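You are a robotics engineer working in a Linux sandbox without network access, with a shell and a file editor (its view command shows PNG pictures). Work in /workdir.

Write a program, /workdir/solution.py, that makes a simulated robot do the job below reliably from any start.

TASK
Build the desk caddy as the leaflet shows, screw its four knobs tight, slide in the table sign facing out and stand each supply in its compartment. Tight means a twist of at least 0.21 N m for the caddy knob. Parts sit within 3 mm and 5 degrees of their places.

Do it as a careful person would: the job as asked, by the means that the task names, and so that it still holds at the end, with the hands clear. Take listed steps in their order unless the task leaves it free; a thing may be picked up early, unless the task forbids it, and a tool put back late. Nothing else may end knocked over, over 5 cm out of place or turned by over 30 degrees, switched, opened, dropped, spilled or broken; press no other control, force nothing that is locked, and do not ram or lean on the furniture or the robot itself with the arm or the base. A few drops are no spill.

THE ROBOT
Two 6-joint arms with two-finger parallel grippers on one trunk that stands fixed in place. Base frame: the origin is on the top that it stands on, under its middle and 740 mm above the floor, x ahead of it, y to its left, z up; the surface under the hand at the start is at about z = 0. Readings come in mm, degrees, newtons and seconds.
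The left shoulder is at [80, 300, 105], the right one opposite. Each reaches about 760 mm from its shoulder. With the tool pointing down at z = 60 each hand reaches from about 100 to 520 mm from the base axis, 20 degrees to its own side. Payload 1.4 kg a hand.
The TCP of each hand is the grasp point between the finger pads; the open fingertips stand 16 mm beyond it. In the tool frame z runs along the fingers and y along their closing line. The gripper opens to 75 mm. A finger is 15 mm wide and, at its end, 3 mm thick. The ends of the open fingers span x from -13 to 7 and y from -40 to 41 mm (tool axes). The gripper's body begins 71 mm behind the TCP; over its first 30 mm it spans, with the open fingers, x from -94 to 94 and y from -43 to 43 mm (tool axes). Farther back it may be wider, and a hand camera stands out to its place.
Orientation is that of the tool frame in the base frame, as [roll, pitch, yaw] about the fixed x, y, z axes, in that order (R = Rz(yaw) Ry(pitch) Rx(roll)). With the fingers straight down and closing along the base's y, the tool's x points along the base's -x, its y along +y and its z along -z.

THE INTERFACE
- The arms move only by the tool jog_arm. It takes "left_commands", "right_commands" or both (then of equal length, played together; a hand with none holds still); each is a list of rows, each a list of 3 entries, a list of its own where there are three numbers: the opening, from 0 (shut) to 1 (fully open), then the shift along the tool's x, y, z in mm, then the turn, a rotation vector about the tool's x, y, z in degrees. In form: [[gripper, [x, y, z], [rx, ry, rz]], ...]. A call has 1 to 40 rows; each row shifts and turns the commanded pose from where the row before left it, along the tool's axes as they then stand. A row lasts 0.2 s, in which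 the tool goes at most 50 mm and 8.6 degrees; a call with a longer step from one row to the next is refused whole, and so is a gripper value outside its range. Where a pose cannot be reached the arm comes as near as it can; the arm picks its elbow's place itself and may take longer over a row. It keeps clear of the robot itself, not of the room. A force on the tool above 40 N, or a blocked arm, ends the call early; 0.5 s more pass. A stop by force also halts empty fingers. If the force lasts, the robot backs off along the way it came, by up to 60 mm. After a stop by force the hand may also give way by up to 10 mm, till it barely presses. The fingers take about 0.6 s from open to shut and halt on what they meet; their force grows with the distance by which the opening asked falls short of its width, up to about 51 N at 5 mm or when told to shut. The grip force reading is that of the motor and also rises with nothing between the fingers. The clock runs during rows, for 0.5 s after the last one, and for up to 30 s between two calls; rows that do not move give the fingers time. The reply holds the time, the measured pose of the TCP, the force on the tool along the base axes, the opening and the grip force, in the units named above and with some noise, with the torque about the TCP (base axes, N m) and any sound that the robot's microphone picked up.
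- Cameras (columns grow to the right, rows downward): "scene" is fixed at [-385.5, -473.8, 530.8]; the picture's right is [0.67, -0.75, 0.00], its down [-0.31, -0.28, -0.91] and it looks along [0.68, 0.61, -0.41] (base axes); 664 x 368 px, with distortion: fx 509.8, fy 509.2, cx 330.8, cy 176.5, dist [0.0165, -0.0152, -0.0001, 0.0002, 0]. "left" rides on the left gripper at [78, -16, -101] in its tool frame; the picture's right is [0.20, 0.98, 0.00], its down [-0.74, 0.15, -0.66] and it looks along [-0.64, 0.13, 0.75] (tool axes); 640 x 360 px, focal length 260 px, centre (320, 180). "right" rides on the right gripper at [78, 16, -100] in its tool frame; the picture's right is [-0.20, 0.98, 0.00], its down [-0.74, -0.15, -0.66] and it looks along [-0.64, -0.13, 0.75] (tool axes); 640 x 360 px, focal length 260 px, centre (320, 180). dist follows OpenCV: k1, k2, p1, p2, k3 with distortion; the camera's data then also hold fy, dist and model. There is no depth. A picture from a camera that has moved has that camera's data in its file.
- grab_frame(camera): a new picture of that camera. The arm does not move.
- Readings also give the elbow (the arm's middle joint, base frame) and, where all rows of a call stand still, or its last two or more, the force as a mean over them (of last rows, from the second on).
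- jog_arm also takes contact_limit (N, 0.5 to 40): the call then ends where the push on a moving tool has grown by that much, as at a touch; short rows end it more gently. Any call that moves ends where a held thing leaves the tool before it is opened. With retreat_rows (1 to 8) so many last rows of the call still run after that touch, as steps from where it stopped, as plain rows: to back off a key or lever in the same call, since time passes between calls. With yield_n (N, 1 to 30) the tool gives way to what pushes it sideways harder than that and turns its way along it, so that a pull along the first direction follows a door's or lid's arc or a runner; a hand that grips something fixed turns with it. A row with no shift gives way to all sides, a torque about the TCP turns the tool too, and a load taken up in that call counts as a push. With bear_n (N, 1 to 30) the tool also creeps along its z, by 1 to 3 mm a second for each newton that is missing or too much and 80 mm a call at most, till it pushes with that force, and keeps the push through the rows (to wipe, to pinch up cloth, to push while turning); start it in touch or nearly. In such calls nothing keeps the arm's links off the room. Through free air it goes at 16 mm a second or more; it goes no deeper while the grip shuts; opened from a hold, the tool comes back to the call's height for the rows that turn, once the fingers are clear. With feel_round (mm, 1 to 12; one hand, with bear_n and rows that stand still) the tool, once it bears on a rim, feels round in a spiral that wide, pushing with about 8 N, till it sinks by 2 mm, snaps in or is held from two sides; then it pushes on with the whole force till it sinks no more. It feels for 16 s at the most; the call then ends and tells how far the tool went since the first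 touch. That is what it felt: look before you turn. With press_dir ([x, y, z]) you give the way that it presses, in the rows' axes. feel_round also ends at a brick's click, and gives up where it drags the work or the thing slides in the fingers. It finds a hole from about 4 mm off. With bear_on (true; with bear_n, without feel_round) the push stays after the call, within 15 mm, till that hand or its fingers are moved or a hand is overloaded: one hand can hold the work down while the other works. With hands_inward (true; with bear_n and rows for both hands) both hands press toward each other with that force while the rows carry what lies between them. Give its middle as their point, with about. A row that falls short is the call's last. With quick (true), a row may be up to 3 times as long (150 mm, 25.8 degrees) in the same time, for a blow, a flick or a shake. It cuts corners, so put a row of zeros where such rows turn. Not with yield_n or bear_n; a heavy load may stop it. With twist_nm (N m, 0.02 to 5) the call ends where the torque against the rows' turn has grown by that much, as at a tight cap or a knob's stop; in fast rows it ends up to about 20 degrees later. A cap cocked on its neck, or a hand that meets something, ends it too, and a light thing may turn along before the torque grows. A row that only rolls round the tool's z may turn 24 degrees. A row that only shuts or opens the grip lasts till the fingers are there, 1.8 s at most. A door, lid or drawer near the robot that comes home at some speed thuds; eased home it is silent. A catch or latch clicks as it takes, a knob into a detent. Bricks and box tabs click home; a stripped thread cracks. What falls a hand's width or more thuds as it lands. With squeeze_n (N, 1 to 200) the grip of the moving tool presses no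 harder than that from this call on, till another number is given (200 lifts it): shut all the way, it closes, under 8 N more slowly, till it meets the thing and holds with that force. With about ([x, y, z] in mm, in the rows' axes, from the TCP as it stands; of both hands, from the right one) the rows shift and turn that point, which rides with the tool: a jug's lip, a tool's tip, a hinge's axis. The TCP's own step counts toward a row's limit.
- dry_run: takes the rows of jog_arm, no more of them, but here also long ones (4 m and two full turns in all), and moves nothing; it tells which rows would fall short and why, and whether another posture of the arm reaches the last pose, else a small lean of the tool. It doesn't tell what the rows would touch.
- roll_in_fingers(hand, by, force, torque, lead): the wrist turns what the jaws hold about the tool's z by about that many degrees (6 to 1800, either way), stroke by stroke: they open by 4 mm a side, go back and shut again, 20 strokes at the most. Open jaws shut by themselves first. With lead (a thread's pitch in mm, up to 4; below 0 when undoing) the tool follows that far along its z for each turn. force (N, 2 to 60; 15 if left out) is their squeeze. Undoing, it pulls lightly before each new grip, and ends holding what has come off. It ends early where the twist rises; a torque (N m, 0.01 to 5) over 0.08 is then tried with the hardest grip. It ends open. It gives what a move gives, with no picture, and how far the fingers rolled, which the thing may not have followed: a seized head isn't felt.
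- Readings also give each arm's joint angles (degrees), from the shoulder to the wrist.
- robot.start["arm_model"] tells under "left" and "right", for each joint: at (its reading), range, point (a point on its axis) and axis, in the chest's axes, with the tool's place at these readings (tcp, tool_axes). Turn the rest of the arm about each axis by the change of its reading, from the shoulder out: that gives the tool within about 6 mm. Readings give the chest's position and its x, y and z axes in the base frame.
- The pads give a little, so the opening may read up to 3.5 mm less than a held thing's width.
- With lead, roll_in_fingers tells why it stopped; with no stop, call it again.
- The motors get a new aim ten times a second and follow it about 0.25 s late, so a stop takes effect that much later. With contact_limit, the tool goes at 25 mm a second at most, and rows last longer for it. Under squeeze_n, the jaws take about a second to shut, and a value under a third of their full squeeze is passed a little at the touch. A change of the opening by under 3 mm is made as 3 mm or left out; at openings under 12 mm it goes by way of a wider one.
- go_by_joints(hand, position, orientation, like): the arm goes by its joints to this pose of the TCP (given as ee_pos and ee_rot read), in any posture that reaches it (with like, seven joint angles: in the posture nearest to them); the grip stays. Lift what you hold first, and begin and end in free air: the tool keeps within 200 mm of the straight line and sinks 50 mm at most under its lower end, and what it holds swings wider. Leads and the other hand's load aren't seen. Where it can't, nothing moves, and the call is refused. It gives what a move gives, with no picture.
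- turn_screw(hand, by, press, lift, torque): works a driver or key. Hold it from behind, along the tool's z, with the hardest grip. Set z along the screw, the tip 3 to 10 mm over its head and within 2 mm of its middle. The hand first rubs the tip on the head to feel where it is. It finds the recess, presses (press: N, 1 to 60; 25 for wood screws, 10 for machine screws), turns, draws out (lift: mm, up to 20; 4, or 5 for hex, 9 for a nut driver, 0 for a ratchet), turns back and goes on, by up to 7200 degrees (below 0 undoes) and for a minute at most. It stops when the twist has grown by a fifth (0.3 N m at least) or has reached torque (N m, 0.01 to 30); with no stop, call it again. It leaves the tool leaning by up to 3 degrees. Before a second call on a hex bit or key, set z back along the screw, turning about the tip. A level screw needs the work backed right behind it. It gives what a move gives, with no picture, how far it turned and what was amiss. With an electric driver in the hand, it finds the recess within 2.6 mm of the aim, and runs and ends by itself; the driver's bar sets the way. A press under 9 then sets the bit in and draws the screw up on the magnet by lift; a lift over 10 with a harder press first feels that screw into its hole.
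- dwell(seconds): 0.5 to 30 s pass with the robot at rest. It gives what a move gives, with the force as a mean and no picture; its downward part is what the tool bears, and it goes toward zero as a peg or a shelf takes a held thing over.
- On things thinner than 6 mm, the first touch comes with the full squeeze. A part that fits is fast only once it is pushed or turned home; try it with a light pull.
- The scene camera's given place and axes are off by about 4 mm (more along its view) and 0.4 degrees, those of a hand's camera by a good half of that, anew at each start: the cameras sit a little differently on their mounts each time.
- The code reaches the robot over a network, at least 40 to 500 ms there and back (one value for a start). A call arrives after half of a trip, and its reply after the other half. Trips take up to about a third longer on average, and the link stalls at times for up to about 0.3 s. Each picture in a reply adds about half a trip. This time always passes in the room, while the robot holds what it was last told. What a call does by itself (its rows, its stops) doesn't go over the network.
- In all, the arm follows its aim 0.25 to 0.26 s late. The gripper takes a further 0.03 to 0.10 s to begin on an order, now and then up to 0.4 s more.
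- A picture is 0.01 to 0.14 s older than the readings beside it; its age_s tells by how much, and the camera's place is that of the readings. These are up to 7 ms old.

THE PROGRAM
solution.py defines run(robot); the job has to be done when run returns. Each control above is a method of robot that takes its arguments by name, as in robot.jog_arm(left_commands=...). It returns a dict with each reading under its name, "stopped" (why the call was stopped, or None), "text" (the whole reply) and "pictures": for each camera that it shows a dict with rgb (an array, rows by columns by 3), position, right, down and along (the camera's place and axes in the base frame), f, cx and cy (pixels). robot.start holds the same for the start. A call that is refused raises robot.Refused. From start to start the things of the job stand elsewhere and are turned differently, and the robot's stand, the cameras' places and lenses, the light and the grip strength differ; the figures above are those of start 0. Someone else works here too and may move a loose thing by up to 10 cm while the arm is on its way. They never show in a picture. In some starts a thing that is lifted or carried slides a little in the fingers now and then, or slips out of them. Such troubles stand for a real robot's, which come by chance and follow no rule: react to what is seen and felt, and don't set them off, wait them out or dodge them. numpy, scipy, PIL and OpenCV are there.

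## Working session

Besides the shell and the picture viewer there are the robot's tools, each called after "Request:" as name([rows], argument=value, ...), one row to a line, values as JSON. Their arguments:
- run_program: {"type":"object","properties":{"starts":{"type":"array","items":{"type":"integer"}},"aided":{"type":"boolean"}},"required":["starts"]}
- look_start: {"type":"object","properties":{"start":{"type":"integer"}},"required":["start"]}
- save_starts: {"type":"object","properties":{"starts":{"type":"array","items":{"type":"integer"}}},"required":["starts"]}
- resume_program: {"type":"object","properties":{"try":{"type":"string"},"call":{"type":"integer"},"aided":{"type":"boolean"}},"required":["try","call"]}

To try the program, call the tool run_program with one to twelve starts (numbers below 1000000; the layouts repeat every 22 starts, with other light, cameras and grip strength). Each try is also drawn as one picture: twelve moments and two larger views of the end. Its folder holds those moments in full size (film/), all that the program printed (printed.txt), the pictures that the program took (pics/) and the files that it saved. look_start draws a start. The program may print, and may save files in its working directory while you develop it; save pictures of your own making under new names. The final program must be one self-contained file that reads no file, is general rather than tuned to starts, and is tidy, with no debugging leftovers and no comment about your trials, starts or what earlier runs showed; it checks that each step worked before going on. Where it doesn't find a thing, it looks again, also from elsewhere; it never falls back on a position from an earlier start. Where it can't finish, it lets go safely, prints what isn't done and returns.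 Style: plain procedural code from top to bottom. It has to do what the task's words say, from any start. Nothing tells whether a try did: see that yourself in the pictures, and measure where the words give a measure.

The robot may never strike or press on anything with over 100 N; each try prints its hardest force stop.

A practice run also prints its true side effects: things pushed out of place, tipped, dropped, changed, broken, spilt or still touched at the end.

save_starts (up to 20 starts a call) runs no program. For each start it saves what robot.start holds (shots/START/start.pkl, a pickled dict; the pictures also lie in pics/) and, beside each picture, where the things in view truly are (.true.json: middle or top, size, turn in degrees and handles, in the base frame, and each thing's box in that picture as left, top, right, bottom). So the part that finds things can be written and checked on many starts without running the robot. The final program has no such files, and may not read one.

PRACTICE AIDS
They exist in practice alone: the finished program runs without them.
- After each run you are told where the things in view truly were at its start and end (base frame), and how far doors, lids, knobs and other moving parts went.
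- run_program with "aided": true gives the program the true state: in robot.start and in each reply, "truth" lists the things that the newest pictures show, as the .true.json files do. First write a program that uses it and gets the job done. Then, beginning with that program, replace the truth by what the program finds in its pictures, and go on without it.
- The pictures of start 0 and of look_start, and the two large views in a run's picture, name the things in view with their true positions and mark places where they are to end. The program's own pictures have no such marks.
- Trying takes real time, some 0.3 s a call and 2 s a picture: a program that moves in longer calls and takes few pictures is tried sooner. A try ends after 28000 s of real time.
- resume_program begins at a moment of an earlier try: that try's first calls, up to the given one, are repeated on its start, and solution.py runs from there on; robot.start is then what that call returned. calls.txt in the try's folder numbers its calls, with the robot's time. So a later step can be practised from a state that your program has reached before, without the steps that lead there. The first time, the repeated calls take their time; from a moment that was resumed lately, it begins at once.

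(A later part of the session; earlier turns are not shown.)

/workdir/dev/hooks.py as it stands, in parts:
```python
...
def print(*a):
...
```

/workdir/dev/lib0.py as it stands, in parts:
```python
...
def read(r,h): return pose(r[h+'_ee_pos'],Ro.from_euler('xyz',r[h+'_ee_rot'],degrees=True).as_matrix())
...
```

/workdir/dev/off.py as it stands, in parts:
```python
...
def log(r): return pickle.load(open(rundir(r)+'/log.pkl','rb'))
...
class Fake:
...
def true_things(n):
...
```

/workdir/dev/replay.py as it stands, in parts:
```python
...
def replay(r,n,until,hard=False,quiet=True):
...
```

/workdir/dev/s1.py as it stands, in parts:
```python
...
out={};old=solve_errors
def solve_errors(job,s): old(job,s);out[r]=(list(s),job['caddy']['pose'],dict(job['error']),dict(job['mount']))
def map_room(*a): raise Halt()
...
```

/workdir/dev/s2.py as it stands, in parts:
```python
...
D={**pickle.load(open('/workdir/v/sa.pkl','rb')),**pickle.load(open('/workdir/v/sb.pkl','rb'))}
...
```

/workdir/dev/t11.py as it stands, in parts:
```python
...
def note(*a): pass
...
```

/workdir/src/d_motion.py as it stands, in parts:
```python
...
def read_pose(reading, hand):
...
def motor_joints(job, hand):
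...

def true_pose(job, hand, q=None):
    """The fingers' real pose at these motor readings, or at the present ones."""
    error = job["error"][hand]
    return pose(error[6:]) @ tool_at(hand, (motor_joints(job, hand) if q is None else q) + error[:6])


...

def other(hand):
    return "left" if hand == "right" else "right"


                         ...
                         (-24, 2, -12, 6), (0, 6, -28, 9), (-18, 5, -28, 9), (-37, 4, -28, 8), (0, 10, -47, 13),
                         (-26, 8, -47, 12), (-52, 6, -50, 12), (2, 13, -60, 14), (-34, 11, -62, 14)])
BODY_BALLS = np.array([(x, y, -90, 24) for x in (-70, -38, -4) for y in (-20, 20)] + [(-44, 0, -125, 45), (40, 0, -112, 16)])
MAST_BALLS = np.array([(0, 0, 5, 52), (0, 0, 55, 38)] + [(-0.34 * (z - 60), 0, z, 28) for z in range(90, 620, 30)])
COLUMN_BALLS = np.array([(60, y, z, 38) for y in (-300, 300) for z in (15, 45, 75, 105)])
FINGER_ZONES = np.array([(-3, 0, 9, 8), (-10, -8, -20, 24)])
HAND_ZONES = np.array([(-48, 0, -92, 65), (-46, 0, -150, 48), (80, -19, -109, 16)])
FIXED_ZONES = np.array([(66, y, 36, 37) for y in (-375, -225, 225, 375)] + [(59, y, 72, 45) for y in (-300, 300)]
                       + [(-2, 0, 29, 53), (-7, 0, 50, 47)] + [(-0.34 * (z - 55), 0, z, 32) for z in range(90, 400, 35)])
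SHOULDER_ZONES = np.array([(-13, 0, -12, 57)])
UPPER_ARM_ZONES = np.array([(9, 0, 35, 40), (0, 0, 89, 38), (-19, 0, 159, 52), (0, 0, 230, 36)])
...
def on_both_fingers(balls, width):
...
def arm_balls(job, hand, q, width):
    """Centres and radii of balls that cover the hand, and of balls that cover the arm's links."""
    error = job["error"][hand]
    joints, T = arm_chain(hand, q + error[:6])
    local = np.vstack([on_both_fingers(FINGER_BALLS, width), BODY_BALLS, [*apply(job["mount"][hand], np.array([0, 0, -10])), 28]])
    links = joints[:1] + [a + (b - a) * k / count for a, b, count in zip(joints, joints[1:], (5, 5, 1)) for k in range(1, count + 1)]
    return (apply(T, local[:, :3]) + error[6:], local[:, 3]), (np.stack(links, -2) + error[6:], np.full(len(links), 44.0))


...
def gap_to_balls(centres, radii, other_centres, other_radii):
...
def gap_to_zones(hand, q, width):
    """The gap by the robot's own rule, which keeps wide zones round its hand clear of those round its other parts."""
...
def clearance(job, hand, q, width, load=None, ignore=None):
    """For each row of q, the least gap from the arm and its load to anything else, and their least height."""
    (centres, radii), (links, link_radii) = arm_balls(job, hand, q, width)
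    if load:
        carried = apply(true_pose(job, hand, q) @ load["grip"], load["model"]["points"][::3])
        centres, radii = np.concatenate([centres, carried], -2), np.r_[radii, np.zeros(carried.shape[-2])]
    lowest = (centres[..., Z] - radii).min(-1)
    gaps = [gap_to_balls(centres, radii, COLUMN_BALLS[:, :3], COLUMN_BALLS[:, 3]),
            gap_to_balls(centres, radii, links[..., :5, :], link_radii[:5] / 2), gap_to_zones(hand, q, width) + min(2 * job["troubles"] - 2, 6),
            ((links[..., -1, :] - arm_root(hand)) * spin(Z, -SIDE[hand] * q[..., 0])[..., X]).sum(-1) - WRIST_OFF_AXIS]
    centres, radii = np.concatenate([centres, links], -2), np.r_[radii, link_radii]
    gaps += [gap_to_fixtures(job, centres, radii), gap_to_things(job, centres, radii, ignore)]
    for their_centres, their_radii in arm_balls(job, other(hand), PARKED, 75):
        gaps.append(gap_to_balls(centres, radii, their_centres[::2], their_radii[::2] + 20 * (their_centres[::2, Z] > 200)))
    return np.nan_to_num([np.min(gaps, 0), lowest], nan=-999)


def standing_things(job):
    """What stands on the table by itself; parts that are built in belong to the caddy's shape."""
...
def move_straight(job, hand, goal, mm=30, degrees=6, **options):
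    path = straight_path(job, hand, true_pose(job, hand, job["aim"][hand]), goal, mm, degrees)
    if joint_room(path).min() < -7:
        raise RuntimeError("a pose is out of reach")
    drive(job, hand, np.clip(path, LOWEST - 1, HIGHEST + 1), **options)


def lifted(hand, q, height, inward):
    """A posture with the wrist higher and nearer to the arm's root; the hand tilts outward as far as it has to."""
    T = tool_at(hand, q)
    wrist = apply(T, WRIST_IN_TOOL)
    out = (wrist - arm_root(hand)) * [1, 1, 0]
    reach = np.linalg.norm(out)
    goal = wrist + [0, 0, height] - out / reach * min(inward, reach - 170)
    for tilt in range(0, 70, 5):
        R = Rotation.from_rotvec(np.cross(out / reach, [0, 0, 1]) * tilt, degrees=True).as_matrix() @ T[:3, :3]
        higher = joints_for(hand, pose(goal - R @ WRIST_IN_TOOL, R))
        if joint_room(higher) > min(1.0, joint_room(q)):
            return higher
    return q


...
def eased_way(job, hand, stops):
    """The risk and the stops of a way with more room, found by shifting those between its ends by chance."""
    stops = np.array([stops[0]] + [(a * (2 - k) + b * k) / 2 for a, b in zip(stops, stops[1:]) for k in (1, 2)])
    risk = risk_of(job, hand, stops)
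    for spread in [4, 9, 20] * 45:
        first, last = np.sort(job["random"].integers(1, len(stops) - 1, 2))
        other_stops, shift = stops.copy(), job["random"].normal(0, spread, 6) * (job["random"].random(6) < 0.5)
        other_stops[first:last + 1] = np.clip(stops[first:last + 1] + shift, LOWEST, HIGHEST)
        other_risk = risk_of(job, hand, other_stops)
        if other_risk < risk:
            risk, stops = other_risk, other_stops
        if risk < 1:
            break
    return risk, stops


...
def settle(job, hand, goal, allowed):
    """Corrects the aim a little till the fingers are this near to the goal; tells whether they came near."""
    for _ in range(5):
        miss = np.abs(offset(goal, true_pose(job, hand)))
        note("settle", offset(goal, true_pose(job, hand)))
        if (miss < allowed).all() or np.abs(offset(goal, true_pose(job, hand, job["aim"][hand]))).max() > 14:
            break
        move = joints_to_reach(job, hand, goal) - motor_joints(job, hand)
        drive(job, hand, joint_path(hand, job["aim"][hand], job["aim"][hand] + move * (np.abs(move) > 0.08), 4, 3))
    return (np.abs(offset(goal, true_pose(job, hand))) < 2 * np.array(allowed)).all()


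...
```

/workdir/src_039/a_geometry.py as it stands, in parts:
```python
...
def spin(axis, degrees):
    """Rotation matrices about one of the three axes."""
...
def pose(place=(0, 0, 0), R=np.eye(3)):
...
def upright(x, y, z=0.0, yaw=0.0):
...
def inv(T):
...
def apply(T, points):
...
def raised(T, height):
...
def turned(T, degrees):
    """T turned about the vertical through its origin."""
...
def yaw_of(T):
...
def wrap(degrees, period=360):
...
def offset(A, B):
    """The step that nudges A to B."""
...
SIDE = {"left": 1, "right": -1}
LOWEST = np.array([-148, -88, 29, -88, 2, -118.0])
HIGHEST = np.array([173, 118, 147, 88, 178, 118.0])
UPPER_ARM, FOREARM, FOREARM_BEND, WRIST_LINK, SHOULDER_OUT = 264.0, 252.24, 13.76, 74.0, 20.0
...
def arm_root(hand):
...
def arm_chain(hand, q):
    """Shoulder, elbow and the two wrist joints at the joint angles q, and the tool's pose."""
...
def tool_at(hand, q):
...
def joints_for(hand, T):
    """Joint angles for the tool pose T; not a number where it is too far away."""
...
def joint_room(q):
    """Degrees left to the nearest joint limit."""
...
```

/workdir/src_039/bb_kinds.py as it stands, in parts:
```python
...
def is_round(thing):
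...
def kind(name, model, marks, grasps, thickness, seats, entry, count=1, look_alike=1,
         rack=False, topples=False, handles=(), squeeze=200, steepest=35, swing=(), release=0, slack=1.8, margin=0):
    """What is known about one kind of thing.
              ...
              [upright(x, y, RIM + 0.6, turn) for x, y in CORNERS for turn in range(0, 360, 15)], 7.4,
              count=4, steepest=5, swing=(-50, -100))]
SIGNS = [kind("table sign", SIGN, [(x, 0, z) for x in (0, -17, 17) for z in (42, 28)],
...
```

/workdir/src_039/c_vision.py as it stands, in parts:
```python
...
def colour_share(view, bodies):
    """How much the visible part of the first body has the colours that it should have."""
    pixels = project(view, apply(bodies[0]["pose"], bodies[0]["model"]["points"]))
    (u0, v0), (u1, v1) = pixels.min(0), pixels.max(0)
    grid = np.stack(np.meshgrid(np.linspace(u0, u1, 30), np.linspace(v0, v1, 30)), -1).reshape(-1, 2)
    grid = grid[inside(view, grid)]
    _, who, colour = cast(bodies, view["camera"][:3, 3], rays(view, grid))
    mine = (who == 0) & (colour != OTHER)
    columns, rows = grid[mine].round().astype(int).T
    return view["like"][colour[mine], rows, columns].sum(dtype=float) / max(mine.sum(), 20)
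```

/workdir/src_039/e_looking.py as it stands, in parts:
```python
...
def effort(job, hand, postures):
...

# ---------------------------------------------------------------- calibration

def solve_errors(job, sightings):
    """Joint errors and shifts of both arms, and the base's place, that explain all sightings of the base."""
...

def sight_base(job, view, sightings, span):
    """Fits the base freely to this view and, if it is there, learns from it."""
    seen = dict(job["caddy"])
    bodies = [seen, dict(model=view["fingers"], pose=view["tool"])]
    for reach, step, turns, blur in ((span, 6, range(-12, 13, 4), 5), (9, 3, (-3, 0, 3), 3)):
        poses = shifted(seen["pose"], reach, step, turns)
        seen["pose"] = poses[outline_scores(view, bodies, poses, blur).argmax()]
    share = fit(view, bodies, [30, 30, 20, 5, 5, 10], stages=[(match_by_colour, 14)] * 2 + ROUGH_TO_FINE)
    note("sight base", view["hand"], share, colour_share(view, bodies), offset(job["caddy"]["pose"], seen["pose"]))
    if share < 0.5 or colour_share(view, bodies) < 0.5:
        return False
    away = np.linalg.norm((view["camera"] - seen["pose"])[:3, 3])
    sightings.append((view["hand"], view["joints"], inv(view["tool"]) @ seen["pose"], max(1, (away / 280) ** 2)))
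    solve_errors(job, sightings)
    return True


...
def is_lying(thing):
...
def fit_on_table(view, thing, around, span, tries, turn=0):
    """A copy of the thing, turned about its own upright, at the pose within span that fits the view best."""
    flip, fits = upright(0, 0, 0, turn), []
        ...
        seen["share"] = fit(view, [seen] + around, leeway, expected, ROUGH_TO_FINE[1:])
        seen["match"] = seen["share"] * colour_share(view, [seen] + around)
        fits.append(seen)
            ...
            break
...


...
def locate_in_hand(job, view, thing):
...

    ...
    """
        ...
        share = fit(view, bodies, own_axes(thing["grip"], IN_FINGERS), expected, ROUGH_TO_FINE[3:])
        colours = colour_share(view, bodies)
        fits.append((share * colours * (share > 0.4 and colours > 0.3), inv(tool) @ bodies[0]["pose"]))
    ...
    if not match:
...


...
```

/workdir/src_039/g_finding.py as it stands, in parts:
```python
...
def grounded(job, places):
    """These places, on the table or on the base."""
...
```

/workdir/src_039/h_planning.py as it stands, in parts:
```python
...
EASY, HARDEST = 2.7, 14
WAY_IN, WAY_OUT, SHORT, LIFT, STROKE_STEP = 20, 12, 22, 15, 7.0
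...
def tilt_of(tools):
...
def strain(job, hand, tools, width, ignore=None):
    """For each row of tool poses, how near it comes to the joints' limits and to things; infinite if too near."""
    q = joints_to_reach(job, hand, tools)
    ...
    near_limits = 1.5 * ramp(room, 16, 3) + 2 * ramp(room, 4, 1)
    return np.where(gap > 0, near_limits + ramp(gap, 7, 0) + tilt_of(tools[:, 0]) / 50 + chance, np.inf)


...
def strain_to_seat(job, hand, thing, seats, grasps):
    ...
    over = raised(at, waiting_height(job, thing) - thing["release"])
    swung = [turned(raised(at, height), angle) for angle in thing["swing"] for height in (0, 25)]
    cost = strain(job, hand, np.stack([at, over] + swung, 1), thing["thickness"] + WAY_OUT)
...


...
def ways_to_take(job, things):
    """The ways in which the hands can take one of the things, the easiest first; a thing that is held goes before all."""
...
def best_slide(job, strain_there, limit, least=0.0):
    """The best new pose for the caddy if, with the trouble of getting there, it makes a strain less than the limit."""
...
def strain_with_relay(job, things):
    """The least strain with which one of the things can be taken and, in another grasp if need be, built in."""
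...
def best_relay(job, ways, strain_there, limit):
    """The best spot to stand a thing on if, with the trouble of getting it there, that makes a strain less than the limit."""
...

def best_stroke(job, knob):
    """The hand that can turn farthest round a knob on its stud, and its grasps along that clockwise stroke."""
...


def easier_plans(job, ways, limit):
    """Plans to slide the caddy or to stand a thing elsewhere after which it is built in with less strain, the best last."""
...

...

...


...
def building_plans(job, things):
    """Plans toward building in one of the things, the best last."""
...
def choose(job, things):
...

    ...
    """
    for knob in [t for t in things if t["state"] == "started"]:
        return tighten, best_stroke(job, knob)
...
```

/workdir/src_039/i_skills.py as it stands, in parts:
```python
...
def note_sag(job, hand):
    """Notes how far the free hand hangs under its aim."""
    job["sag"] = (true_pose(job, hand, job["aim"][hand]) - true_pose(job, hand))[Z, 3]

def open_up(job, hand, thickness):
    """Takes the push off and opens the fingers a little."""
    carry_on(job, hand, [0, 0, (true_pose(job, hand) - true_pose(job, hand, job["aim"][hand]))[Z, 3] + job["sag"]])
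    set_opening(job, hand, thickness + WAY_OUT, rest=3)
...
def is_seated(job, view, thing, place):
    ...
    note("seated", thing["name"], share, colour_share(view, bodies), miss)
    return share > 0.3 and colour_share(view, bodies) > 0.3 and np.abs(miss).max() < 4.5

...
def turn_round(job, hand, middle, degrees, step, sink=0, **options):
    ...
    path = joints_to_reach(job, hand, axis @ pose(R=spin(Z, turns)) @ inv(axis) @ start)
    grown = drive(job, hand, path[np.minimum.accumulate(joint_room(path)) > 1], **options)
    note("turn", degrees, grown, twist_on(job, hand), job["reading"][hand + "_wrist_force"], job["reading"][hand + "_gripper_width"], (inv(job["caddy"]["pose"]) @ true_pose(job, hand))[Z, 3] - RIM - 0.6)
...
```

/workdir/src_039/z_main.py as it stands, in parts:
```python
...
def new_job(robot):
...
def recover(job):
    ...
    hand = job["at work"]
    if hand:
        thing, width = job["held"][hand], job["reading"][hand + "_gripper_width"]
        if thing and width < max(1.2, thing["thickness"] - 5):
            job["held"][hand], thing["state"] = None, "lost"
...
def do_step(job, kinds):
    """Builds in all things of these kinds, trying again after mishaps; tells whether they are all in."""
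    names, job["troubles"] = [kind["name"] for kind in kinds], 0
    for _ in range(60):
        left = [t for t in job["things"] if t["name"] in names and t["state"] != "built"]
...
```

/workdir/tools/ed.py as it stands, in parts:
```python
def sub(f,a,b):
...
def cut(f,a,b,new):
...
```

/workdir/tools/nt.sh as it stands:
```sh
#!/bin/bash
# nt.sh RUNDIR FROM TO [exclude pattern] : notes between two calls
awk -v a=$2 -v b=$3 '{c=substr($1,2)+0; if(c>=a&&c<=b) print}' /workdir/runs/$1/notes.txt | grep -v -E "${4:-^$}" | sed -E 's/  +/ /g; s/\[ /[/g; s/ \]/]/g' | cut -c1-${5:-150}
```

View /workdir/v/v2.png

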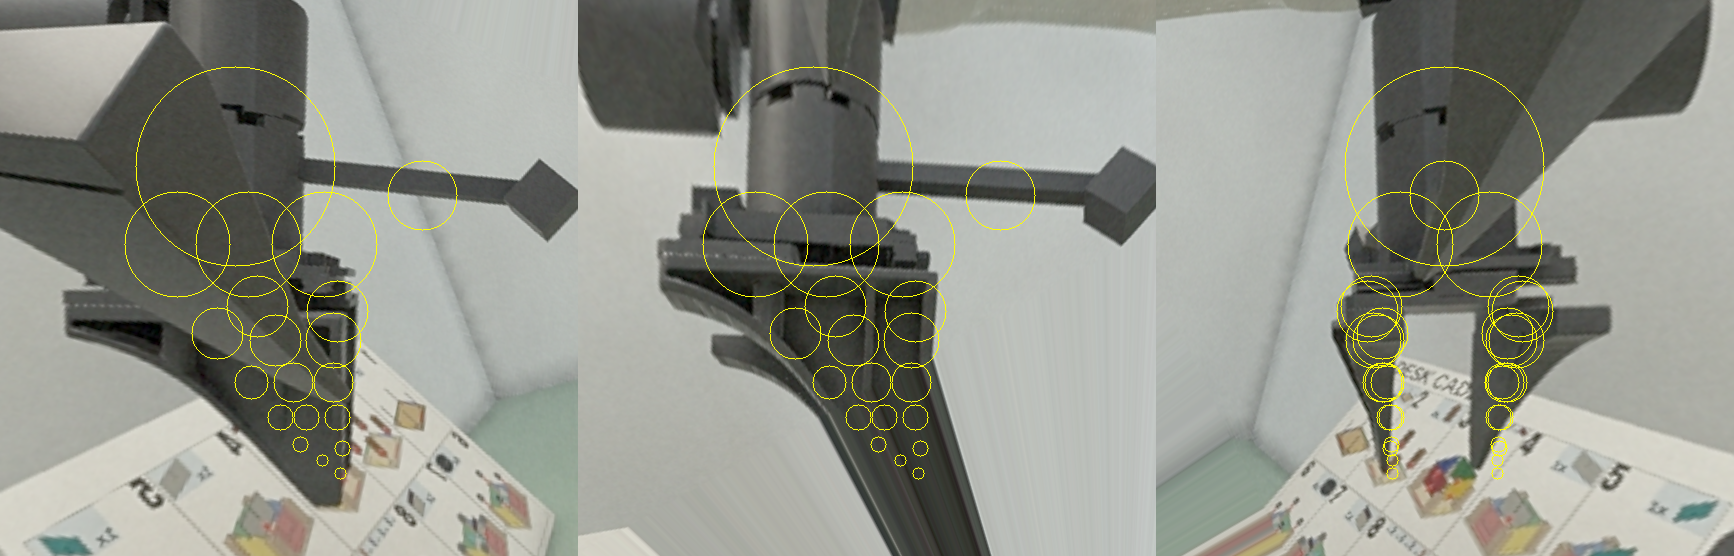

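```bash
cd /workdir; cat > /tmp/q.py <<'E'
exec(open('/workdir/dev/replay.py').read())
import re
def zterms(hand,q,width):
    own=np.vstack([on_both_fingers(FINGER_ZONES,width),HAND_ZONES*[1,SIDE[hand],1,1]]);c=apply(tool_at(hand,q),own[:,:3]);out=[]
    sh=pose(arm_root(hand),spin(Z,-SIDE[hand]*q[0]))@pose([SHOULDER_OUT,0,0])
    for nm,C,R in (('fix',FIXED_ZONES[:,:3],FIXED_ZONES[:,3]),('sh',apply(sh,SHOULDER_ZONES[:,:3]),SHOULDER_ZONES[:,3]),('up',apply(sh@pose(R=spin(Y,q[1])),UPPER_ARM_ZONES[:,:3]),UPPER_ARM_ZONES[:,3])):
        d=np.linalg.norm(c[:,None]-C,axis=2)-own[:,3:]-R;i,j=np.unravel_index(d.argmin(),d.shape);out.append((round(d.min(),1),nm,int(i),int(j)))
    return min(out)
for r in sorted(glob.glob('/workdir/runs/040_*')+glob.glob('/workdir/runs/039_*')+glob.glob('/workdir/runs/037_*')):
    r=r.split('/')[-1];L=[l for l in log(r) if l[0]=='call'];low=[]
    for l in L:
        if l[2]!='jog_arm': continue
        h='left' if 'left_commands' in l[3] else 'right';q=np.delete(l[4][h+'_joint angles'],2);w=l[4][h+'_gripper_width'];m=re.findall(r'\((row[^()]*)\)',l[4]['text'])
        if m: print(r,l[1],h,m[0][:75],'rows',len(l[3][h+'_commands']),q.round(),zterms(h,q,w),w)
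        else: low.append((round(float(gap_to_zones(h,q[None],w)[0]),1),l[1]))
    print('   lowest fine',sorted(low)[:4])
E
python3 /tmp/q.py | sed 's/np.float64//g'
```

```text
   lowest fine [(3.2, 1250), (3.2, 1252), (3.6, 1249), (4.9, 1245)]
   lowest fine [(44.3, 19), (49.1, 37), (53.9, 115), (54.7, 103)]
   lowest fine [(33.6, 95), (35.1, 136), (35.8, 313), (35.8, 314)]
   lowest fine [(39.6, 51), (41.2, 60), (42.0, 160), (43.2, 146)]
   lowest fine [(33.0, 120), (37.4, 51), (40.3, 60), (42.0, 140)]
   lowest fine [(4.7, 663), (5.3, 661), (14.3, 664), (18.7, 659)]
037_start239 349 left row 2: the arm would meet the robot's body; short by 4.0 mm and 3.0 degrees rows 3 [-29.  -5. 129.  81.  95.   1.] ((4.8), 'up', 6, 1) 23.5
   lowest fine [(6.1, 309), (6.4, 348), (6.5, 346), (9.9, 275)]
   lowest fine [(0.5, 1317), (0.6, 1319), (2.2, 1320), (3.0, 1321)]
039_start250 291 right row 4: the arm would meet the other arm; short by 6.0 mm and 0.0 degrees rows 5 [92. 40. 64. 62. 94. 17.] ((23.0), 'fix', 3, 2) 44.3
039_start250 292 right row 1: the arm would meet the other arm; short by 6.0 mm and 1.0 degrees rows 8 [92. 40. 64. 62. 94. 17.] ((23.0), 'fix', 3, 2) 44.3
039_start250 302 right row 3: the arm would meet the other arm; short by 7.0 mm and 0.0 degrees rows 4 [92. 40. 65. 62. 94. 17.] ((21.4), 'fix', 3, 2) 44.3
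039_start250 303 right row 1: the arm would meet the other arm; short by 7.0 mm and 0.0 degrees rows 9 [92. 40. 65. 62. 94. 17.] ((21.4), 'fix', 3, 2) 44.3
039_start250 313 right row 3: the arm would meet the other arm; short by 8.0 mm and 0.0 degrees rows 4 [92. 40. 64. 62. 94. 17.] ((22.5), 'fix', 6, 9) 44.3
039_start250 314 right row 1: the arm would meet the other arm; short by 6.0 mm and 0.0 degrees rows 9 [91. 40. 64. 62. 94. 17.] ((22.5), 'fix', 1, 2) 44.3
039_start250 324 right row 2: the arm would meet the other arm; short by 5.0 mm and 0.0 degrees rows 4 [92. 39. 64. 63. 94. 16.] ((23.0), 'fix', 6, 10) 44.3
039_start250 325 right row 1: the arm would meet the other arm; short by 5.0 mm and 1.0 degrees rows 9 [92. 40. 64. 63. 94. 16.] ((23.1), 'fix', 6, 9) 44.3
   lowest fine [(4.9, 335), (11.5, 333), (12.6, 331), (13.3, 337)]
039_start251 109 right row 5: the arm would meet the other arm; short by 17.0 mm and 6.0 degrees rows 6 [101.  29.  45.  78. 116. -37.] ((60.4), 'fix', 5, 16) 0.0
   lowest fine [(31.9, 473), (32.1, 474), (32.1, 475), (33.0, 208)]
040_start267 1520 left row 5: the arm would meet the robot's body; short by 7.0 mm and 18.0 degree rows 7 [  9. -26. 132.  73.  89.  -2.] ((3.6), 'up', 6, 1) 27.0
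   lowest fine [(3.5, 1521), (8.0, 401), (8.2, 400), (8.4, 402)]
   lowest fine [(6.4, 259), (6.6, 261), (11.4, 317), (11.5, 318)]
040_start271 1107 left row 2: the arm would meet the robot's body; short by 10.0 mm and 1.0 degree rows 4 [ 69.  61.  42.  69.  57. 101.] ((6.8), 'fix', 0, 1) 47.2
040_start271 1108 left row 2: the arm would meet the robot's body; short by 6.0 mm and 0.0 degrees rows 4 [ 69.  61.  42.  69.  57. 101.] ((6.9), 'fix', 0, 1) 47.2
   lowest fine [(3.5, 1118), (10.6, 1120), (12.2, 1121), (12.5, 1105)]
   lowest fine [(7.0, 635), (7.2, 634), (8.9, 652), (9.7, 651)]
   lowest fine [(5.7, 320), (10.3, 279), (13.3, 277), (18.1, 346)]
040_start282 1235 left row 10: the arm would meet the robot's body; short by 3.0 mm and 7.0 degree rows 16 [-67. -30. 131.  74.  88.  -6.] ((3.0), 'up', 6, 1) 26.5
   lowest fine [(2.9, 1236), (4.7, 538), (5.0, 536), (13.2, 539)]
   lowest fine [(7.2, 287), (7.6, 356), (7.6, 1441), (7.7, 351)]
040_start284 1407 right row 1: the arm would meet the robot's body; short by 3.0 mm and 0.0 degrees rows 4 [ 58. -18. 140.  82. 106. -28.] ((-8.3), 'sh', 3, 0) 1.8
   lowest fine [(-9.2, 1402), (-8.3, 1406), (-8.1, 1404), (-7.9, 1408)]
```

```bash
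cd /workdir; cat tools/ed.py; grep -n '"error"\|barred' src/*.py dev/spy*.py tools/build.py 2>/dev/null | cut -c1-140; sed -n 1,72p src/a_geometry.py | grep -n "^def "
```

```text
def sub(f,a,b):
    f='/workdir/src/'+f;s=open(f).read();assert s.count(a)==1,(f,s.count(a),a[:70]);open(f,'w').write(s.replace(a,b))
def cut(f,a,b,new):
    f='/workdir/src/'+f;s=open(f).read();i=s.index(a);j=s.index(b,i) if b else len(s);open(f,'w').write(s[:i]+new+s[j:])
A,B,K,C,D,L,F,G,P,S,M='a_geometry.py b_models.py bb_kinds.py c_vision.py d_motion.py e_looking.py f_survey.py g_finding.py h_planning.py i_skills.py z_main.py'.split()
src/d_motion.py:13:    error = job["error"][hand]
src/d_motion.py:19:    error = job["error"][hand]
src/d_motion.py:53:    error = job["error"][hand]
src/d_motion.py:173:            job["barred"][hand] += [aim] * ("out of reach" in stop)
src/d_motion.py:303:        job["barred"][hand].append(q)
src/e_looking.py:121:    start = np.r_[job["error"]["left"], job["error"]["right"], base["pose"][:2, 3], yaw_of(base["pose"])]
src/e_looking.py:123:    job["error"] = dict(left=x[:9], right=x[9:18])
src/h_planning.py:24:    for barred in job["barred"][hand]:
src/h_planning.py:25:        within &= np.abs(q - barred).max(2).min(1) > 7
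src/i_skills.py:38:            job["barred"][hand].append(joints_to_reach(job, hand, at))
src/z_main.py:9:           "error": dict.fromkeys(SIDE, np.zeros(9)), "tint": dict.fromkeys(SIDE, USUAL_TINT),
src/z_main.py:11:           "barred": {hand: [] for hand in SIDE}, "aim": {}, "mount": {}}
19:def spin(axis, degrees):
30:def pose(place=(0, 0, 0), R=np.eye(3)):
36:def upright(x, y, z=0.0, yaw=0.0):
40:def inv(T):
45:def apply(T, points):
49:def raised(T, height):
53:def turned(T, degrees):
58:def yaw_of(T):
62:def levelled(T, rest):
67:def wrap(degrees, period=360):
71:def nudge(T, step):
```

```bash
cd /workdir; cat > /tmp/e.py <<'E'
exec(open('/workdir/tools/ed.py').read())
# error model
cut(D,'def true_pose(','def other(','''def arm_error(x):
    """How a real arm differs from its readings: the pose of its stand, its joints' offsets and a bend at its hand."""
    return pose(x[6:9], spin(X, x[11]) @ spin(Y, x[12])), x[:6], pose(R=spin(X, x[9]) @ spin(Y, x[10]))


def true_pose(job, hand, q=None):
    """The fingers' real pose at these motor readings, or at the present ones."""
    stand, offsets, bend = job["error"][hand]
    return stand @ tool_at(hand, (motor_joints(job, hand) if q is None else q) + offsets) @ bend


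def joints_to_reach(job, hand, T):
    """The motor readings at which the fingers really have the pose T."""
    stand, offsets, bend = job["error"][hand]
    return joints_for(hand, inv(stand) @ T @ inv(bend)) - offsets


def held_up(job, hand):
    """How far the hand is above its aim."""
    return (true_pose(job, hand) - true_pose(job, hand, job["aim"][hand]))[Z, 3]


''')
sub(D,'''    error = job["error"][hand]
    joints, T = arm_chain(hand, q + error[:6])
''','''    joints = arm_chain(hand, q)[0]
''')
sub(D,'''    return (apply(T, local[:, :3]) + error[6:], local[:, 3]), (np.stack(links, -2) + error[6:], np.full(len(links), 44.0))''',
'''    return (apply(true_pose(job, hand, q), local[:, :3]), local[:, 3]), (np.stack(links, -2), LINK_RADII)''')
sub(D,'''(2, 13, -60, 14), (-34, 11, -62, 14)])''','''(2, 13, -60, 14), (-34, 11, -62, 14),
                         (-68, 11, -63, 12), (-85, 11, -68, 11)])''')
sub(D,'MAST_BALLS = ','LINK_RADII = np.array([20, 34, 40] + [44] * 9)\nMAST_BALLS = ')
sub(D,'gap_to_balls(centres, radii, links[..., :5, :], link_radii[:5] / 2)','gap_to_balls(centres, radii, links[..., :5, :], 22)')
sub(D,'(80, -19, -109, 16)','(80, -19, -109, 18)')
sub(D,'''            job["barred"][hand] += [aim] * ("out of reach" in stop)\n''','')
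sub(D,'job["barred"][hand].append(q)','job["failed at"][hand].append(q)')
sub(D,'np.clip(path, LOWEST - 1, HIGHEST + 1)','np.clip(path, LOWEST + 0.5, HIGHEST - 0.5)')
sub(D,'joint_room(higher) > min(1.0, joint_room(q))','joint_room(higher) > min(3.0, joint_room(q))')
sub(D,'np.clip(stops[first:last + 1] + shift, LOWEST, HIGHEST)','np.clip(stops[first:last + 1] + shift, LOWEST + 3, HIGHEST - 3)')
sub(D,'''        if (miss < allowed).all() or np.abs(''','''        if (miss < allowed).all() or held_up(job, hand) > 7 or np.abs(''')
cut(L,'def solve_errors(','def sight_base(','''USUAL_ERRORS = np.array([0.7, 1, 1, 3, 3, 3, 15, 15, 15, 0.5, 0.5, 1.3, 1.3])
SIGHTING_NOISE = np.array([0.6, 0.6, 0.6, 0.2, 0.2, 0.2])


def solve_errors(job, sightings):
    """The errors of both arms, whose stands tilt alike, and the base's place, that explain all sightings of the base.

    In the posture that they start in, the fingertips are within some millimetres of their readings.
    """
    base, start = job["caddy"], {hand: read_pose(job["robot"].start, hand) for hand in SIDE}

    def with_errors(x):
        return dict(error=dict(left=arm_error(np.r_[x[:11], x[22:24]]), right=arm_error(x[11:24])))

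    def misfit(x):
        errors = with_errors(x)
        found = np.array([true_pose(errors, hand, q) @ seen for hand, q, seen, _ in sightings])
        noise = np.array([s[3] for s in sightings])[:, None] * SIGHTING_NOISE
        drift = np.array([(true_pose(errors, hand, joints_for(hand, T)) - T)[:3, 3] for hand, T in start.items()])
        return np.r_[(offset(upright(x[24], x[25], 0, x[26]), found) / noise).ravel(), drift.ravel() / 3,
                     x[:24] / np.r_[USUAL_ERRORS[:11], USUAL_ERRORS]]

    x = least_squares(misfit, np.r_[np.zeros(24), base["pose"][:2, 3], yaw_of(base["pose"])], loss="soft_l1", f_scale=2).x
    job.update(with_errors(x))
    base["pose"] = upright(x[24], x[25], 0, x[26])
    note("errors", x[:24], np.square(misfit(x)).sum())


def most_telling(job, hand, postures, done):
    """The posture whose picture adds most to what is known about the arm's errors."""
    def slopes(q):
        def base_seen(x):
            return inv(true_pose(dict(error={hand: arm_error(x)}), hand, q)) @ job["caddy"]["pose"]
        return np.stack([offset(base_seen(0 * e), base_seen(e)) for e in np.diag(USUAL_ERRORS)], -1) / np.c_[1.5 * SIGHTING_NOISE]

    known = np.eye(len(USUAL_ERRORS)) + sum(s.T @ s for s in map(slopes, done))
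    new = slopes(postures)
    gain = np.linalg.slogdet(known + np.swapaxes(new, 1, 2) @ new)[1]
    return postures[np.argmax(gain - 0.004 * effort(job, hand, postures))]


''')
sub(L,'''# ---------------------------------------------------------------- calibration

USUAL''','''# ---------------------------------------------------------------- calibration

USUAL''')
sub(M,'dict.fromkeys(SIDE, np.zeros(9))','dict.fromkeys(SIDE, arm_error(0 * USUAL_ERRORS))')
sub(M,'"barred": {hand: [] for hand in SIDE}','"failed at": {hand: [] for hand in SIDE}')
sub(M,'''    if hand:
        thing, width''','''    if hand:
        job["failed at"][hand].append(job["aim"][hand])
        thing, width''')
sub(M,'''    names, job["troubles"] = [kind["name"] for kind in kinds], 0
''','''    names, job["troubles"], job["failed at"] = [kind["name"] for kind in kinds], 0, {hand: [] for hand in SIDE}
''')
sub(P,'''    for barred in job["barred"][hand]:
        within &= np.abs(q - barred).max(2).min(1) > 7
''','''    failures = sum(np.abs(q - failed).max(2).min(1) < 7 for failed in job["failed at"][hand])
''')
sub(P,'''tilt_of(tools[:, 0]) / 50 + chance, np.inf)''','''tilt_of(tools[:, 0]) / 50 + 2 * failures + chance, np.inf)''')
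sub(P,'''how near it comes to the joints' limits and to things; infinite if too near.''','''how near it comes to the joints' limits, to things and to earlier mishaps; infinite if too near.''')
sub(S,'job["barred"][hand].append(','job["failed at"][hand].append(')
sub(S,'''    job["sag"] = (true_pose(job, hand, job["aim"][hand]) - true_pose(job, hand))[Z, 3]''','''    job["sag"] = -held_up(job, hand)''')
sub(S,'''(true_pose(job, hand) - true_pose(job, hand, job["aim"][hand]))[Z, 3] + job["sag"]''','''held_up(job, hand) + job["sag"]''')
# glare
sub(C,'''    return view["like"][colour[mine], rows, columns].sum(dtype=float) / max(mine.sum(), 20)
''','''    return view["like"][colour[mine], rows, columns].sum(dtype=float) / max(mine.sum(), 20)


def colour_match(view, bodies, share):
    """The colour share; a round lid may glare, so one whose outline fits very well just passes without its colour."""
    return max(colour_share(view, bodies), 0.35 * (share > 0.85 and is_round(bodies[0])))
''')
sub(L,'seen["share"] * colour_share(view, [seen] + around)','seen["share"] * colour_match(view, [seen] + around, seen["share"])')
sub(L,'colours = colour_share(view, bodies)','colours = colour_match(view, bodies, share)')
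sub(S,'return share > 0.3 and colour_share(view, bodies) > 0.3','return share > 0.3 and colour_match(view, bodies, share) > 0.3')
# knobs
sub(K,'swing=(-50, -100)','swing=(-25, -50, -75, -100)')
sub(P,'''    swung = [turned(raised(at, height), angle) for angle in thing["swing"] for height in (0, 25)]''','''    swung = [turned(raised(at, 25 * (n % 2)), angle) for n, angle in enumerate(thing["swing"] + thing["swing"][-1:])]''')
cut(P,'def best_stroke(','def easier_plans(','''def may_take(hand, q, width, room):
    """Whether these postures keep this far from the joints' limits and from the robot's own zones."""
    return (joint_room(q) > room) & (gap_to_zones(hand, q, width) > room / 2)


def best_stroke(job, knob):
    """The strain of the longest clockwise stroke round a knob on its stud, and the hand, knob and grasps along it."""
    grasps, strokes = turned(raised(knob["seat"] @ knob["grasps"][0], 1), np.arange(360, -360, -STROKE_STEP)), []
    tools = job["caddy"]["pose"] @ grasps
    for hand in job["hands"]:
        free = np.isfinite(strain(job, hand, np.stack([tools, raised(tools, knob["standoff"])], 1), knob["thickness"] + WAY_IN))
        for pressed in (0, 35):
            free &= may_take(hand, joints_to_reach(job, hand, raised(tools, -pressed)), knob["thickness"], 9)
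        strokes += [(50 / len(grasps[stretch]) + 0.4 * (hand != job["at work"]), hand, knob, grasps[stretch])
                    for stretch in ndimage.find_objects(ndimage.label(free)[0]) if len(grasps[stretch]) > 7]
    return min(strokes, key=lambda stroke: stroke[0], default=(np.inf,))


def tightening_plans(job, knob):
    """Plans toward tightening a knob, the best last."""
    limit, *stroke = best_stroke(job, knob)
    slide = best_slide(job, lambda there: best_stroke(there, knob)[0], min(limit, HARDEST), 2)[1] if limit > 5 else None
    return [(tighten, stroke), (slide_caddy, slide)]


''')
cut(P,'''    for knob in [t for t in things if t["state"] == "started"]:''',None,'''    started = [t for t in things if t["state"] == "started"]
    on_base = [t for t in standing_things(job) if is_lying(t) and grounded(job, apply(t["pose"], t["marks"]))[:, Z].any()]
    strays = [way for way in ways_to_take(job, on_base) if all(way[1] is not t for t in things)]
    if strays:
        choices = [(relay, best_relay(job, strays, lambda there, moved: strain_with_relay(there, [moved]), HARDEST)[1])]
    else:
        choices = tightening_plans(job, started[0]) if started else building_plans(job, things)
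    if not any(plan for _, plan in choices):
        raise RuntimeError(f"no hand can get on with the {things[0]['name']}")
    choice = [choice for choice in choices if choice[1]][-1]
    note("choice", choice[0].__name__, choice[1][0], choice[1][1]["name"], *((tilt_of(choice[1][2]), choice[1][3][:2, 3], yaw_of(choice[1][3])) if len(choice[1]) > 3 else [len(choice[1][2])]))
    return choice
''')
sub(S,'''path[np.minimum.accumulate(joint_room(path)) > 1], **options)''','''path[np.minimum.accumulate(may_take(hand, path, job["reading"][hand + "_gripper_width"], 2))], **options)''')
E
python3 /tmp/e.py; sed -n 1,200p dev/t11.py; tools/nt.sh 040_start267 1490 1521 "lag|signs|settle" 130
```

```text
exec(open('/workdir/dev/off.py').read())
import time
def note(*a): pass
Y0={1:5,2:5,7:55,14:55,20:55,8:105,10:105,12:105,16:155,4:205,5:205,13:205,15:205,17:205,6:305,21:305,0:405,3:405,11:405,19:405,18:655,9:705}
def layout(n):
    job=new_job(Fake(n));tr=[]
    for m in (n,n+22,n+44):
        if glob.glob(f'/workdir/shots/{m}'): tr+=true_things(m)
    for r in glob.glob(f'/workdir/runs/025_start{n}'): tr+=run_truth(f'025_start{n}')
    u=[]
    for t in tr:
        if not any(t['name']==s['name'] and np.linalg.norm(np.subtract(t['centre'],s['centre']))<10 for s in u): u.append(t)
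    dx=-50*(n in(18,20));y0=Y0[n];R={'red':(206,y0),'blue':(248,y0),'yellow':(292,y0),'green':(336,y0),'lower':(255,y0-360),'upper':(295,y0-360),'table':(190,y0-360)}
    for t in job['things']:
        key=t['name'].split()[0].replace('caddy','base');t['rest']=t.get('rests',[np.eye(4)])[0]
        if key in R: t.update(pose=upright(R[key][0]+dx,R[key][1],5,-90),state='loose');job['racks'].append(rack_of(t));continue
        c=[s for s in u if key in s['name'] and (key!='glue' or t['name'] in s['name'])]
        if c: u.remove(c[0]);t.update(pose=upright(*c[0]['centre'][:2],0,c[0]['yaw']),state='loose')
    y=np.arange(-1000,1061,10);job['far edge']=(y,np.where((y>y0-350)&(y<y0+70)|(y<y0-700),430+dx/2,630));job['back wall']=630;job['side edges']=(-900,y0+590)
    job['clutter']=KDTree([(x,y+s) for x in range(25,100,10) for y in range(-100,101,10) for s in(-300,300)]);job['floor']=OVER_CLUTTER
    for t in job['things']:
        if t['state']=='lost':
            S=free_spots(job,t,50);S=S[np.argmin(np.abs(np.linalg.norm((S-job['caddy']['pose'])[:,:2,3],axis=1)-230))];t.update(pose=S,state='loose',made=1)
    if n in(9,18): job['hands']=['left']
    if n==5: job['far edge']=(y,np.where((y>y0-350)&(y<y0+30)|(y<y0-700),440,630))
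    return job
if len(sys.argv)>2: STEPS=[STEPS[int(i)] for i in sys.argv[2].split(",")]
for n in map(int,sys.argv[1].split(',')):
    job=layout(n);t0=time.time();out=[];c=job['caddy']
    for kinds in STEPS:
        names=[k['name'] for k in kinds]
        for it in range(14):
            left=[t for t in job['things'] if t['name'] in names and t['state']!='built']
            if not left: break
            try: action,(hand,thing,grasp,T)=choose(job,left)
            except RuntimeError as e: out.append(f'FAIL({e} {left[0]["pose"][:2,3]})');break
            if action is build:
                s=best_way(job,ways_to_take(job,[thing]))[0];out.append(f'{hand[0].upper()}{thing["name"].split()[0][:3]}{tilt_of(grasp):.0f}:{s:.1f}');thing.update(state='built',seat=T);c['model']=joined([(BASE,np.eye(4))]+[(t['model'],t['seat']) for t in job['things'] if t['state']=='built'])
            elif action is relay: out.append(f'RELAY({hand[0]} {thing["name"]} {thing["pose"][:2,3].round()} t{tilt_of(grasp):.0f} to {T[:2,3].round()})');thing['pose']=T
            else: out.append(f'SLIDE({hand[0]} {offset(c["pose"],T)[[0,1,5]].round()})');c['pose']=T
    print(n,f'{time.time()-t0:.0f}s',' '.join(out),flush=True)
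[1490 2233s] turn 91.0 False 0.07 [4.1, 2.4, 7.0] 27.0 21.74
[1493 2237s] locate caddy 0.84 0.73 [0.68 0.88 -0.17 -0.04 -0.1 0.45]
[1494 2239s] width 27.0 27.6
[1495 2241s] STOPPED jog_arm stopped in row 4 (left hand): the torque grew by the amount asked; the commanded pose is now the meas
[1495 2241s] turn 91.0 True -0.1 [1.6, 0.0, 0.6] 27.0 21.77
[1498 2244s] locate caddy 0.85 0.73 [-0.23 -0.49 0.06 0.1 -0.05 -0.11]
[1500 2247s] width 27.0 27.6
[1502 2250s] turn 3.5 False 0.08 [1.0, 0.9, 11.6] 27.0 20.53
[1503 2251s] turn 3.5 False 0.09 [1.1, 1.9, 9.6] 27.0 20.57
[1504 2252s] turn 3.5 False 0.07 [-0.9, 1.7, 9.0] 27.0 20.53
[1505 2254s] turn 3.5 False 0.09 [0.0, -0.3, 11.0] 27.0 20.66
[1507 2256s] turn 3.5 False 0.08 [0.6, 2.2, 15.0] 27.0 20.07
[1508 2258s] turn 3.5 False 0.04 [-1.0, 1.3, 14.4] 27.0 19.93
[1509 2259s] turn 3.5 False 0.08 [0.3, -0.2, 16.9] 27.0 20.15
[1510 2260s] turn 3.5 False 0.13 [-0.4, 1.6, 14.3] 27.0 20.17
[1511 2261s] turn 3.5 False 0.09 [0.1, 1.6, 13.5] 27.0 20.03
[1512 2263s] turn 3.5 False 0.06 [-0.2, 2.2, 13.5] 27.0 20.14
[1513 2264s] turn 3.5 False 0.06 [-0.3, 2.2, 14.9] 27.0 20.07
[1514 2265s] turn 3.5 False 0.05 [-0.4, 3.7, 13.7] 27.0 19.92
[1514 2265s] PULLED [0. 0.01 -0.01 0.01 0. -0.04 0. 0.05 0.01 -0.02 -0.02 -0.03] 0.08
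[1517 2268s] locate caddy 0.82 0.76 [2.56 1.32 -0.31 -0.23 -0.04 -0.91]
[1519 2272s] width 27.0 27.6
[1520 2274s] Trouble: a pose is out of reach
```

```bash
cd /workdir; cat > /tmp/q.py <<'E'
exec(open('/workdir/dev/s2.py').read().split("if __name__")[0])
import time
for r,(S,base,err,mount) in D.items():
    n=r.split('start')[1];job=new_job(Fake(n));job['caddy']['pose']=base;t0=time.time();solve_errors(job,S)
    t=[t for t in true_things(n) if 'base' in t['name']][0];B=job['caddy']['pose']
    print(n,(B[:2,3]-t['centre'][:2]).round(1),wrap(yaw_of(B)-t['yaw'],90).round(1),round(time.time()-t0,1))
E
python3 /tmp/q.py | sed -E 's/  +/ /g' ; (python3 dev/t11.py 5,17,19 0 > v/pa.txt 2>&1 &  python3 dev/t11.py 18,20 0,1,2,3,5 > v/pb.txt 2>&1; wait); cat v/pa.txt v/pb.txt
```

```text
errors [-0.16 1.26 0.04 3.07 -1.55 -0.15 15.66 4.11 -5.39 -0.34 -0.34 0.21 1.48 0.45 3.95 0.74 -0.35 19.58 0.19 -4.32 0.42 -0.02 -0.07 -1.47] 48.94
269 [1. 0.8] -0.5 0.5
errors [-0.13 1.11 0.36 -1.84 -0.59 1.07 -4.42 2.88 1.07 -0.58 -0.17 -0.33 1.47 1.03 2.44 -2.61 1.81 15.86 -9.3 -0.76 0.28 -0.31 -0.36 -1.07] 79.26
281 [-1. 0.5] -0.5 0.4
errors [ 0.38 0.34 -0.55 2.87 1.58 -0.38 10.77 -2.48 -3.79 -0.23 -0.19 0.35 0.6 -0.46 3.6 -0.94 -2.75 13.85 -3.95 -5.34 0.14 0.21 -0.33 -0.65] 1532.45
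282 [-0.3 0.3] -0.6 0.4
errors [-0.04 0.14 -0.15 1.39 0.37 -2.07 6.35 -1.72 -4.36 -0.4 -0.43 -0.15 0.72 0.05 -2.8 -0.15 2.61 -9.82 -3.05 -3.06 0.16 -0.06 -0.09 -0.7 ] 928.98
267 [ 1.8 -0.4] -0.2 0.5
errors [-0.36 1.31 0.58 2.22 -1.3 -0.45 13.32 1.01 -1.11 -0.43 -0.27 -0.23 0.55 0.21 0.69 -1.16 -0.33 5.47 -1.69 -5.05 0.44 -0.28 -0.06 -1.12] 48.13
284 [-0.1 -0.4] -0.4 0.5
errors [ 0.58 1.13 -0.2 2.05 3.05 -0.71 7.94 -5.43 -3.29 -0.29 -0.09 -0.32 0.71 0.02 -2.51 -1.47 -2.86 -6.66 -1.61 -2.97 0.32 -0.3 -0.23 -1.09] 51.36
271 [ 1.5 -0.2] 0.2 0.4
errors [-0.16 0.98 -0.16 -0.19 -0.57 -4.27 -0.11 -1.54 -2.94 -0.48 -0.34 -0.25 0.26 0.47 -0.47 -0.91 -0.51 1.5 -1.47 -1.88 0.3 -0.03 0.06 -0.81] 57.3
272 [ 0.9 -0. ] -0.5 0.5
errors [ -0.41 0.6 -0.2 -0.83 -1.53 -2.11 -2.21 0.4 -3.31 -0.4 -0.13 -0.13 0.89 -1.17 -2.82 1.25 -1.92 -14.53 6.47 -1.99 0.54 -0.27 0.21 -0.85] 43.67
283 [1.1 0.5] -0.1 0.5
5 20s Lpos15:1.0 Lpos15:1.5 Lpos15:2.6 SLIDE(l [-34.   7.  60.]) Lpos30:3.6
17 23s Lpos15:0.9 Rpos30:1.2 SLIDE(l [ 0.  0. 15.]) Lpos30:3.4 SLIDE(l [ -7. -70. -90.]) Lpos30:3.3
19 11s Lpos0:1.2 Lpos15:1.2 Lpos0:1.5 RELAY(l post [133. 357.] t30 to [162. 603.]) Lpos0:2.3
18 31s Lpos15:1.1 Lpos15:1.6 SLIDE(l [  0.   0. -60.]) Lpos30:1.7 SLIDE(l [ 0. -0. 45.]) RELAY(l post [225. 902.] t50 to [ 70. 583.]) Lpos15:1.5 Lgre10:0.6 Lyel10:1.2 Lblu0:2.3 SLIDE(l [ 14.  48. -90.]) Lred10:1.7 Llow0:2.1 Lupp10:1.2 SLIDE(l [31. 17. 30.]) Ltab36:5.9
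20 36s Lpos15:1.0 Rpos15:1.4 Rpos15:1.9 Rpos15:1.9 Rgre10:0.6 Rblu10:0.8 Ryel0:2.2 SLIDE(r [  5.  35. -75.]) Rred10:1.0 Rlow0:1.9 Rupp10:1.2 SLIDE(r [ 32. -14.  45.]) Rtab28:9.4
```

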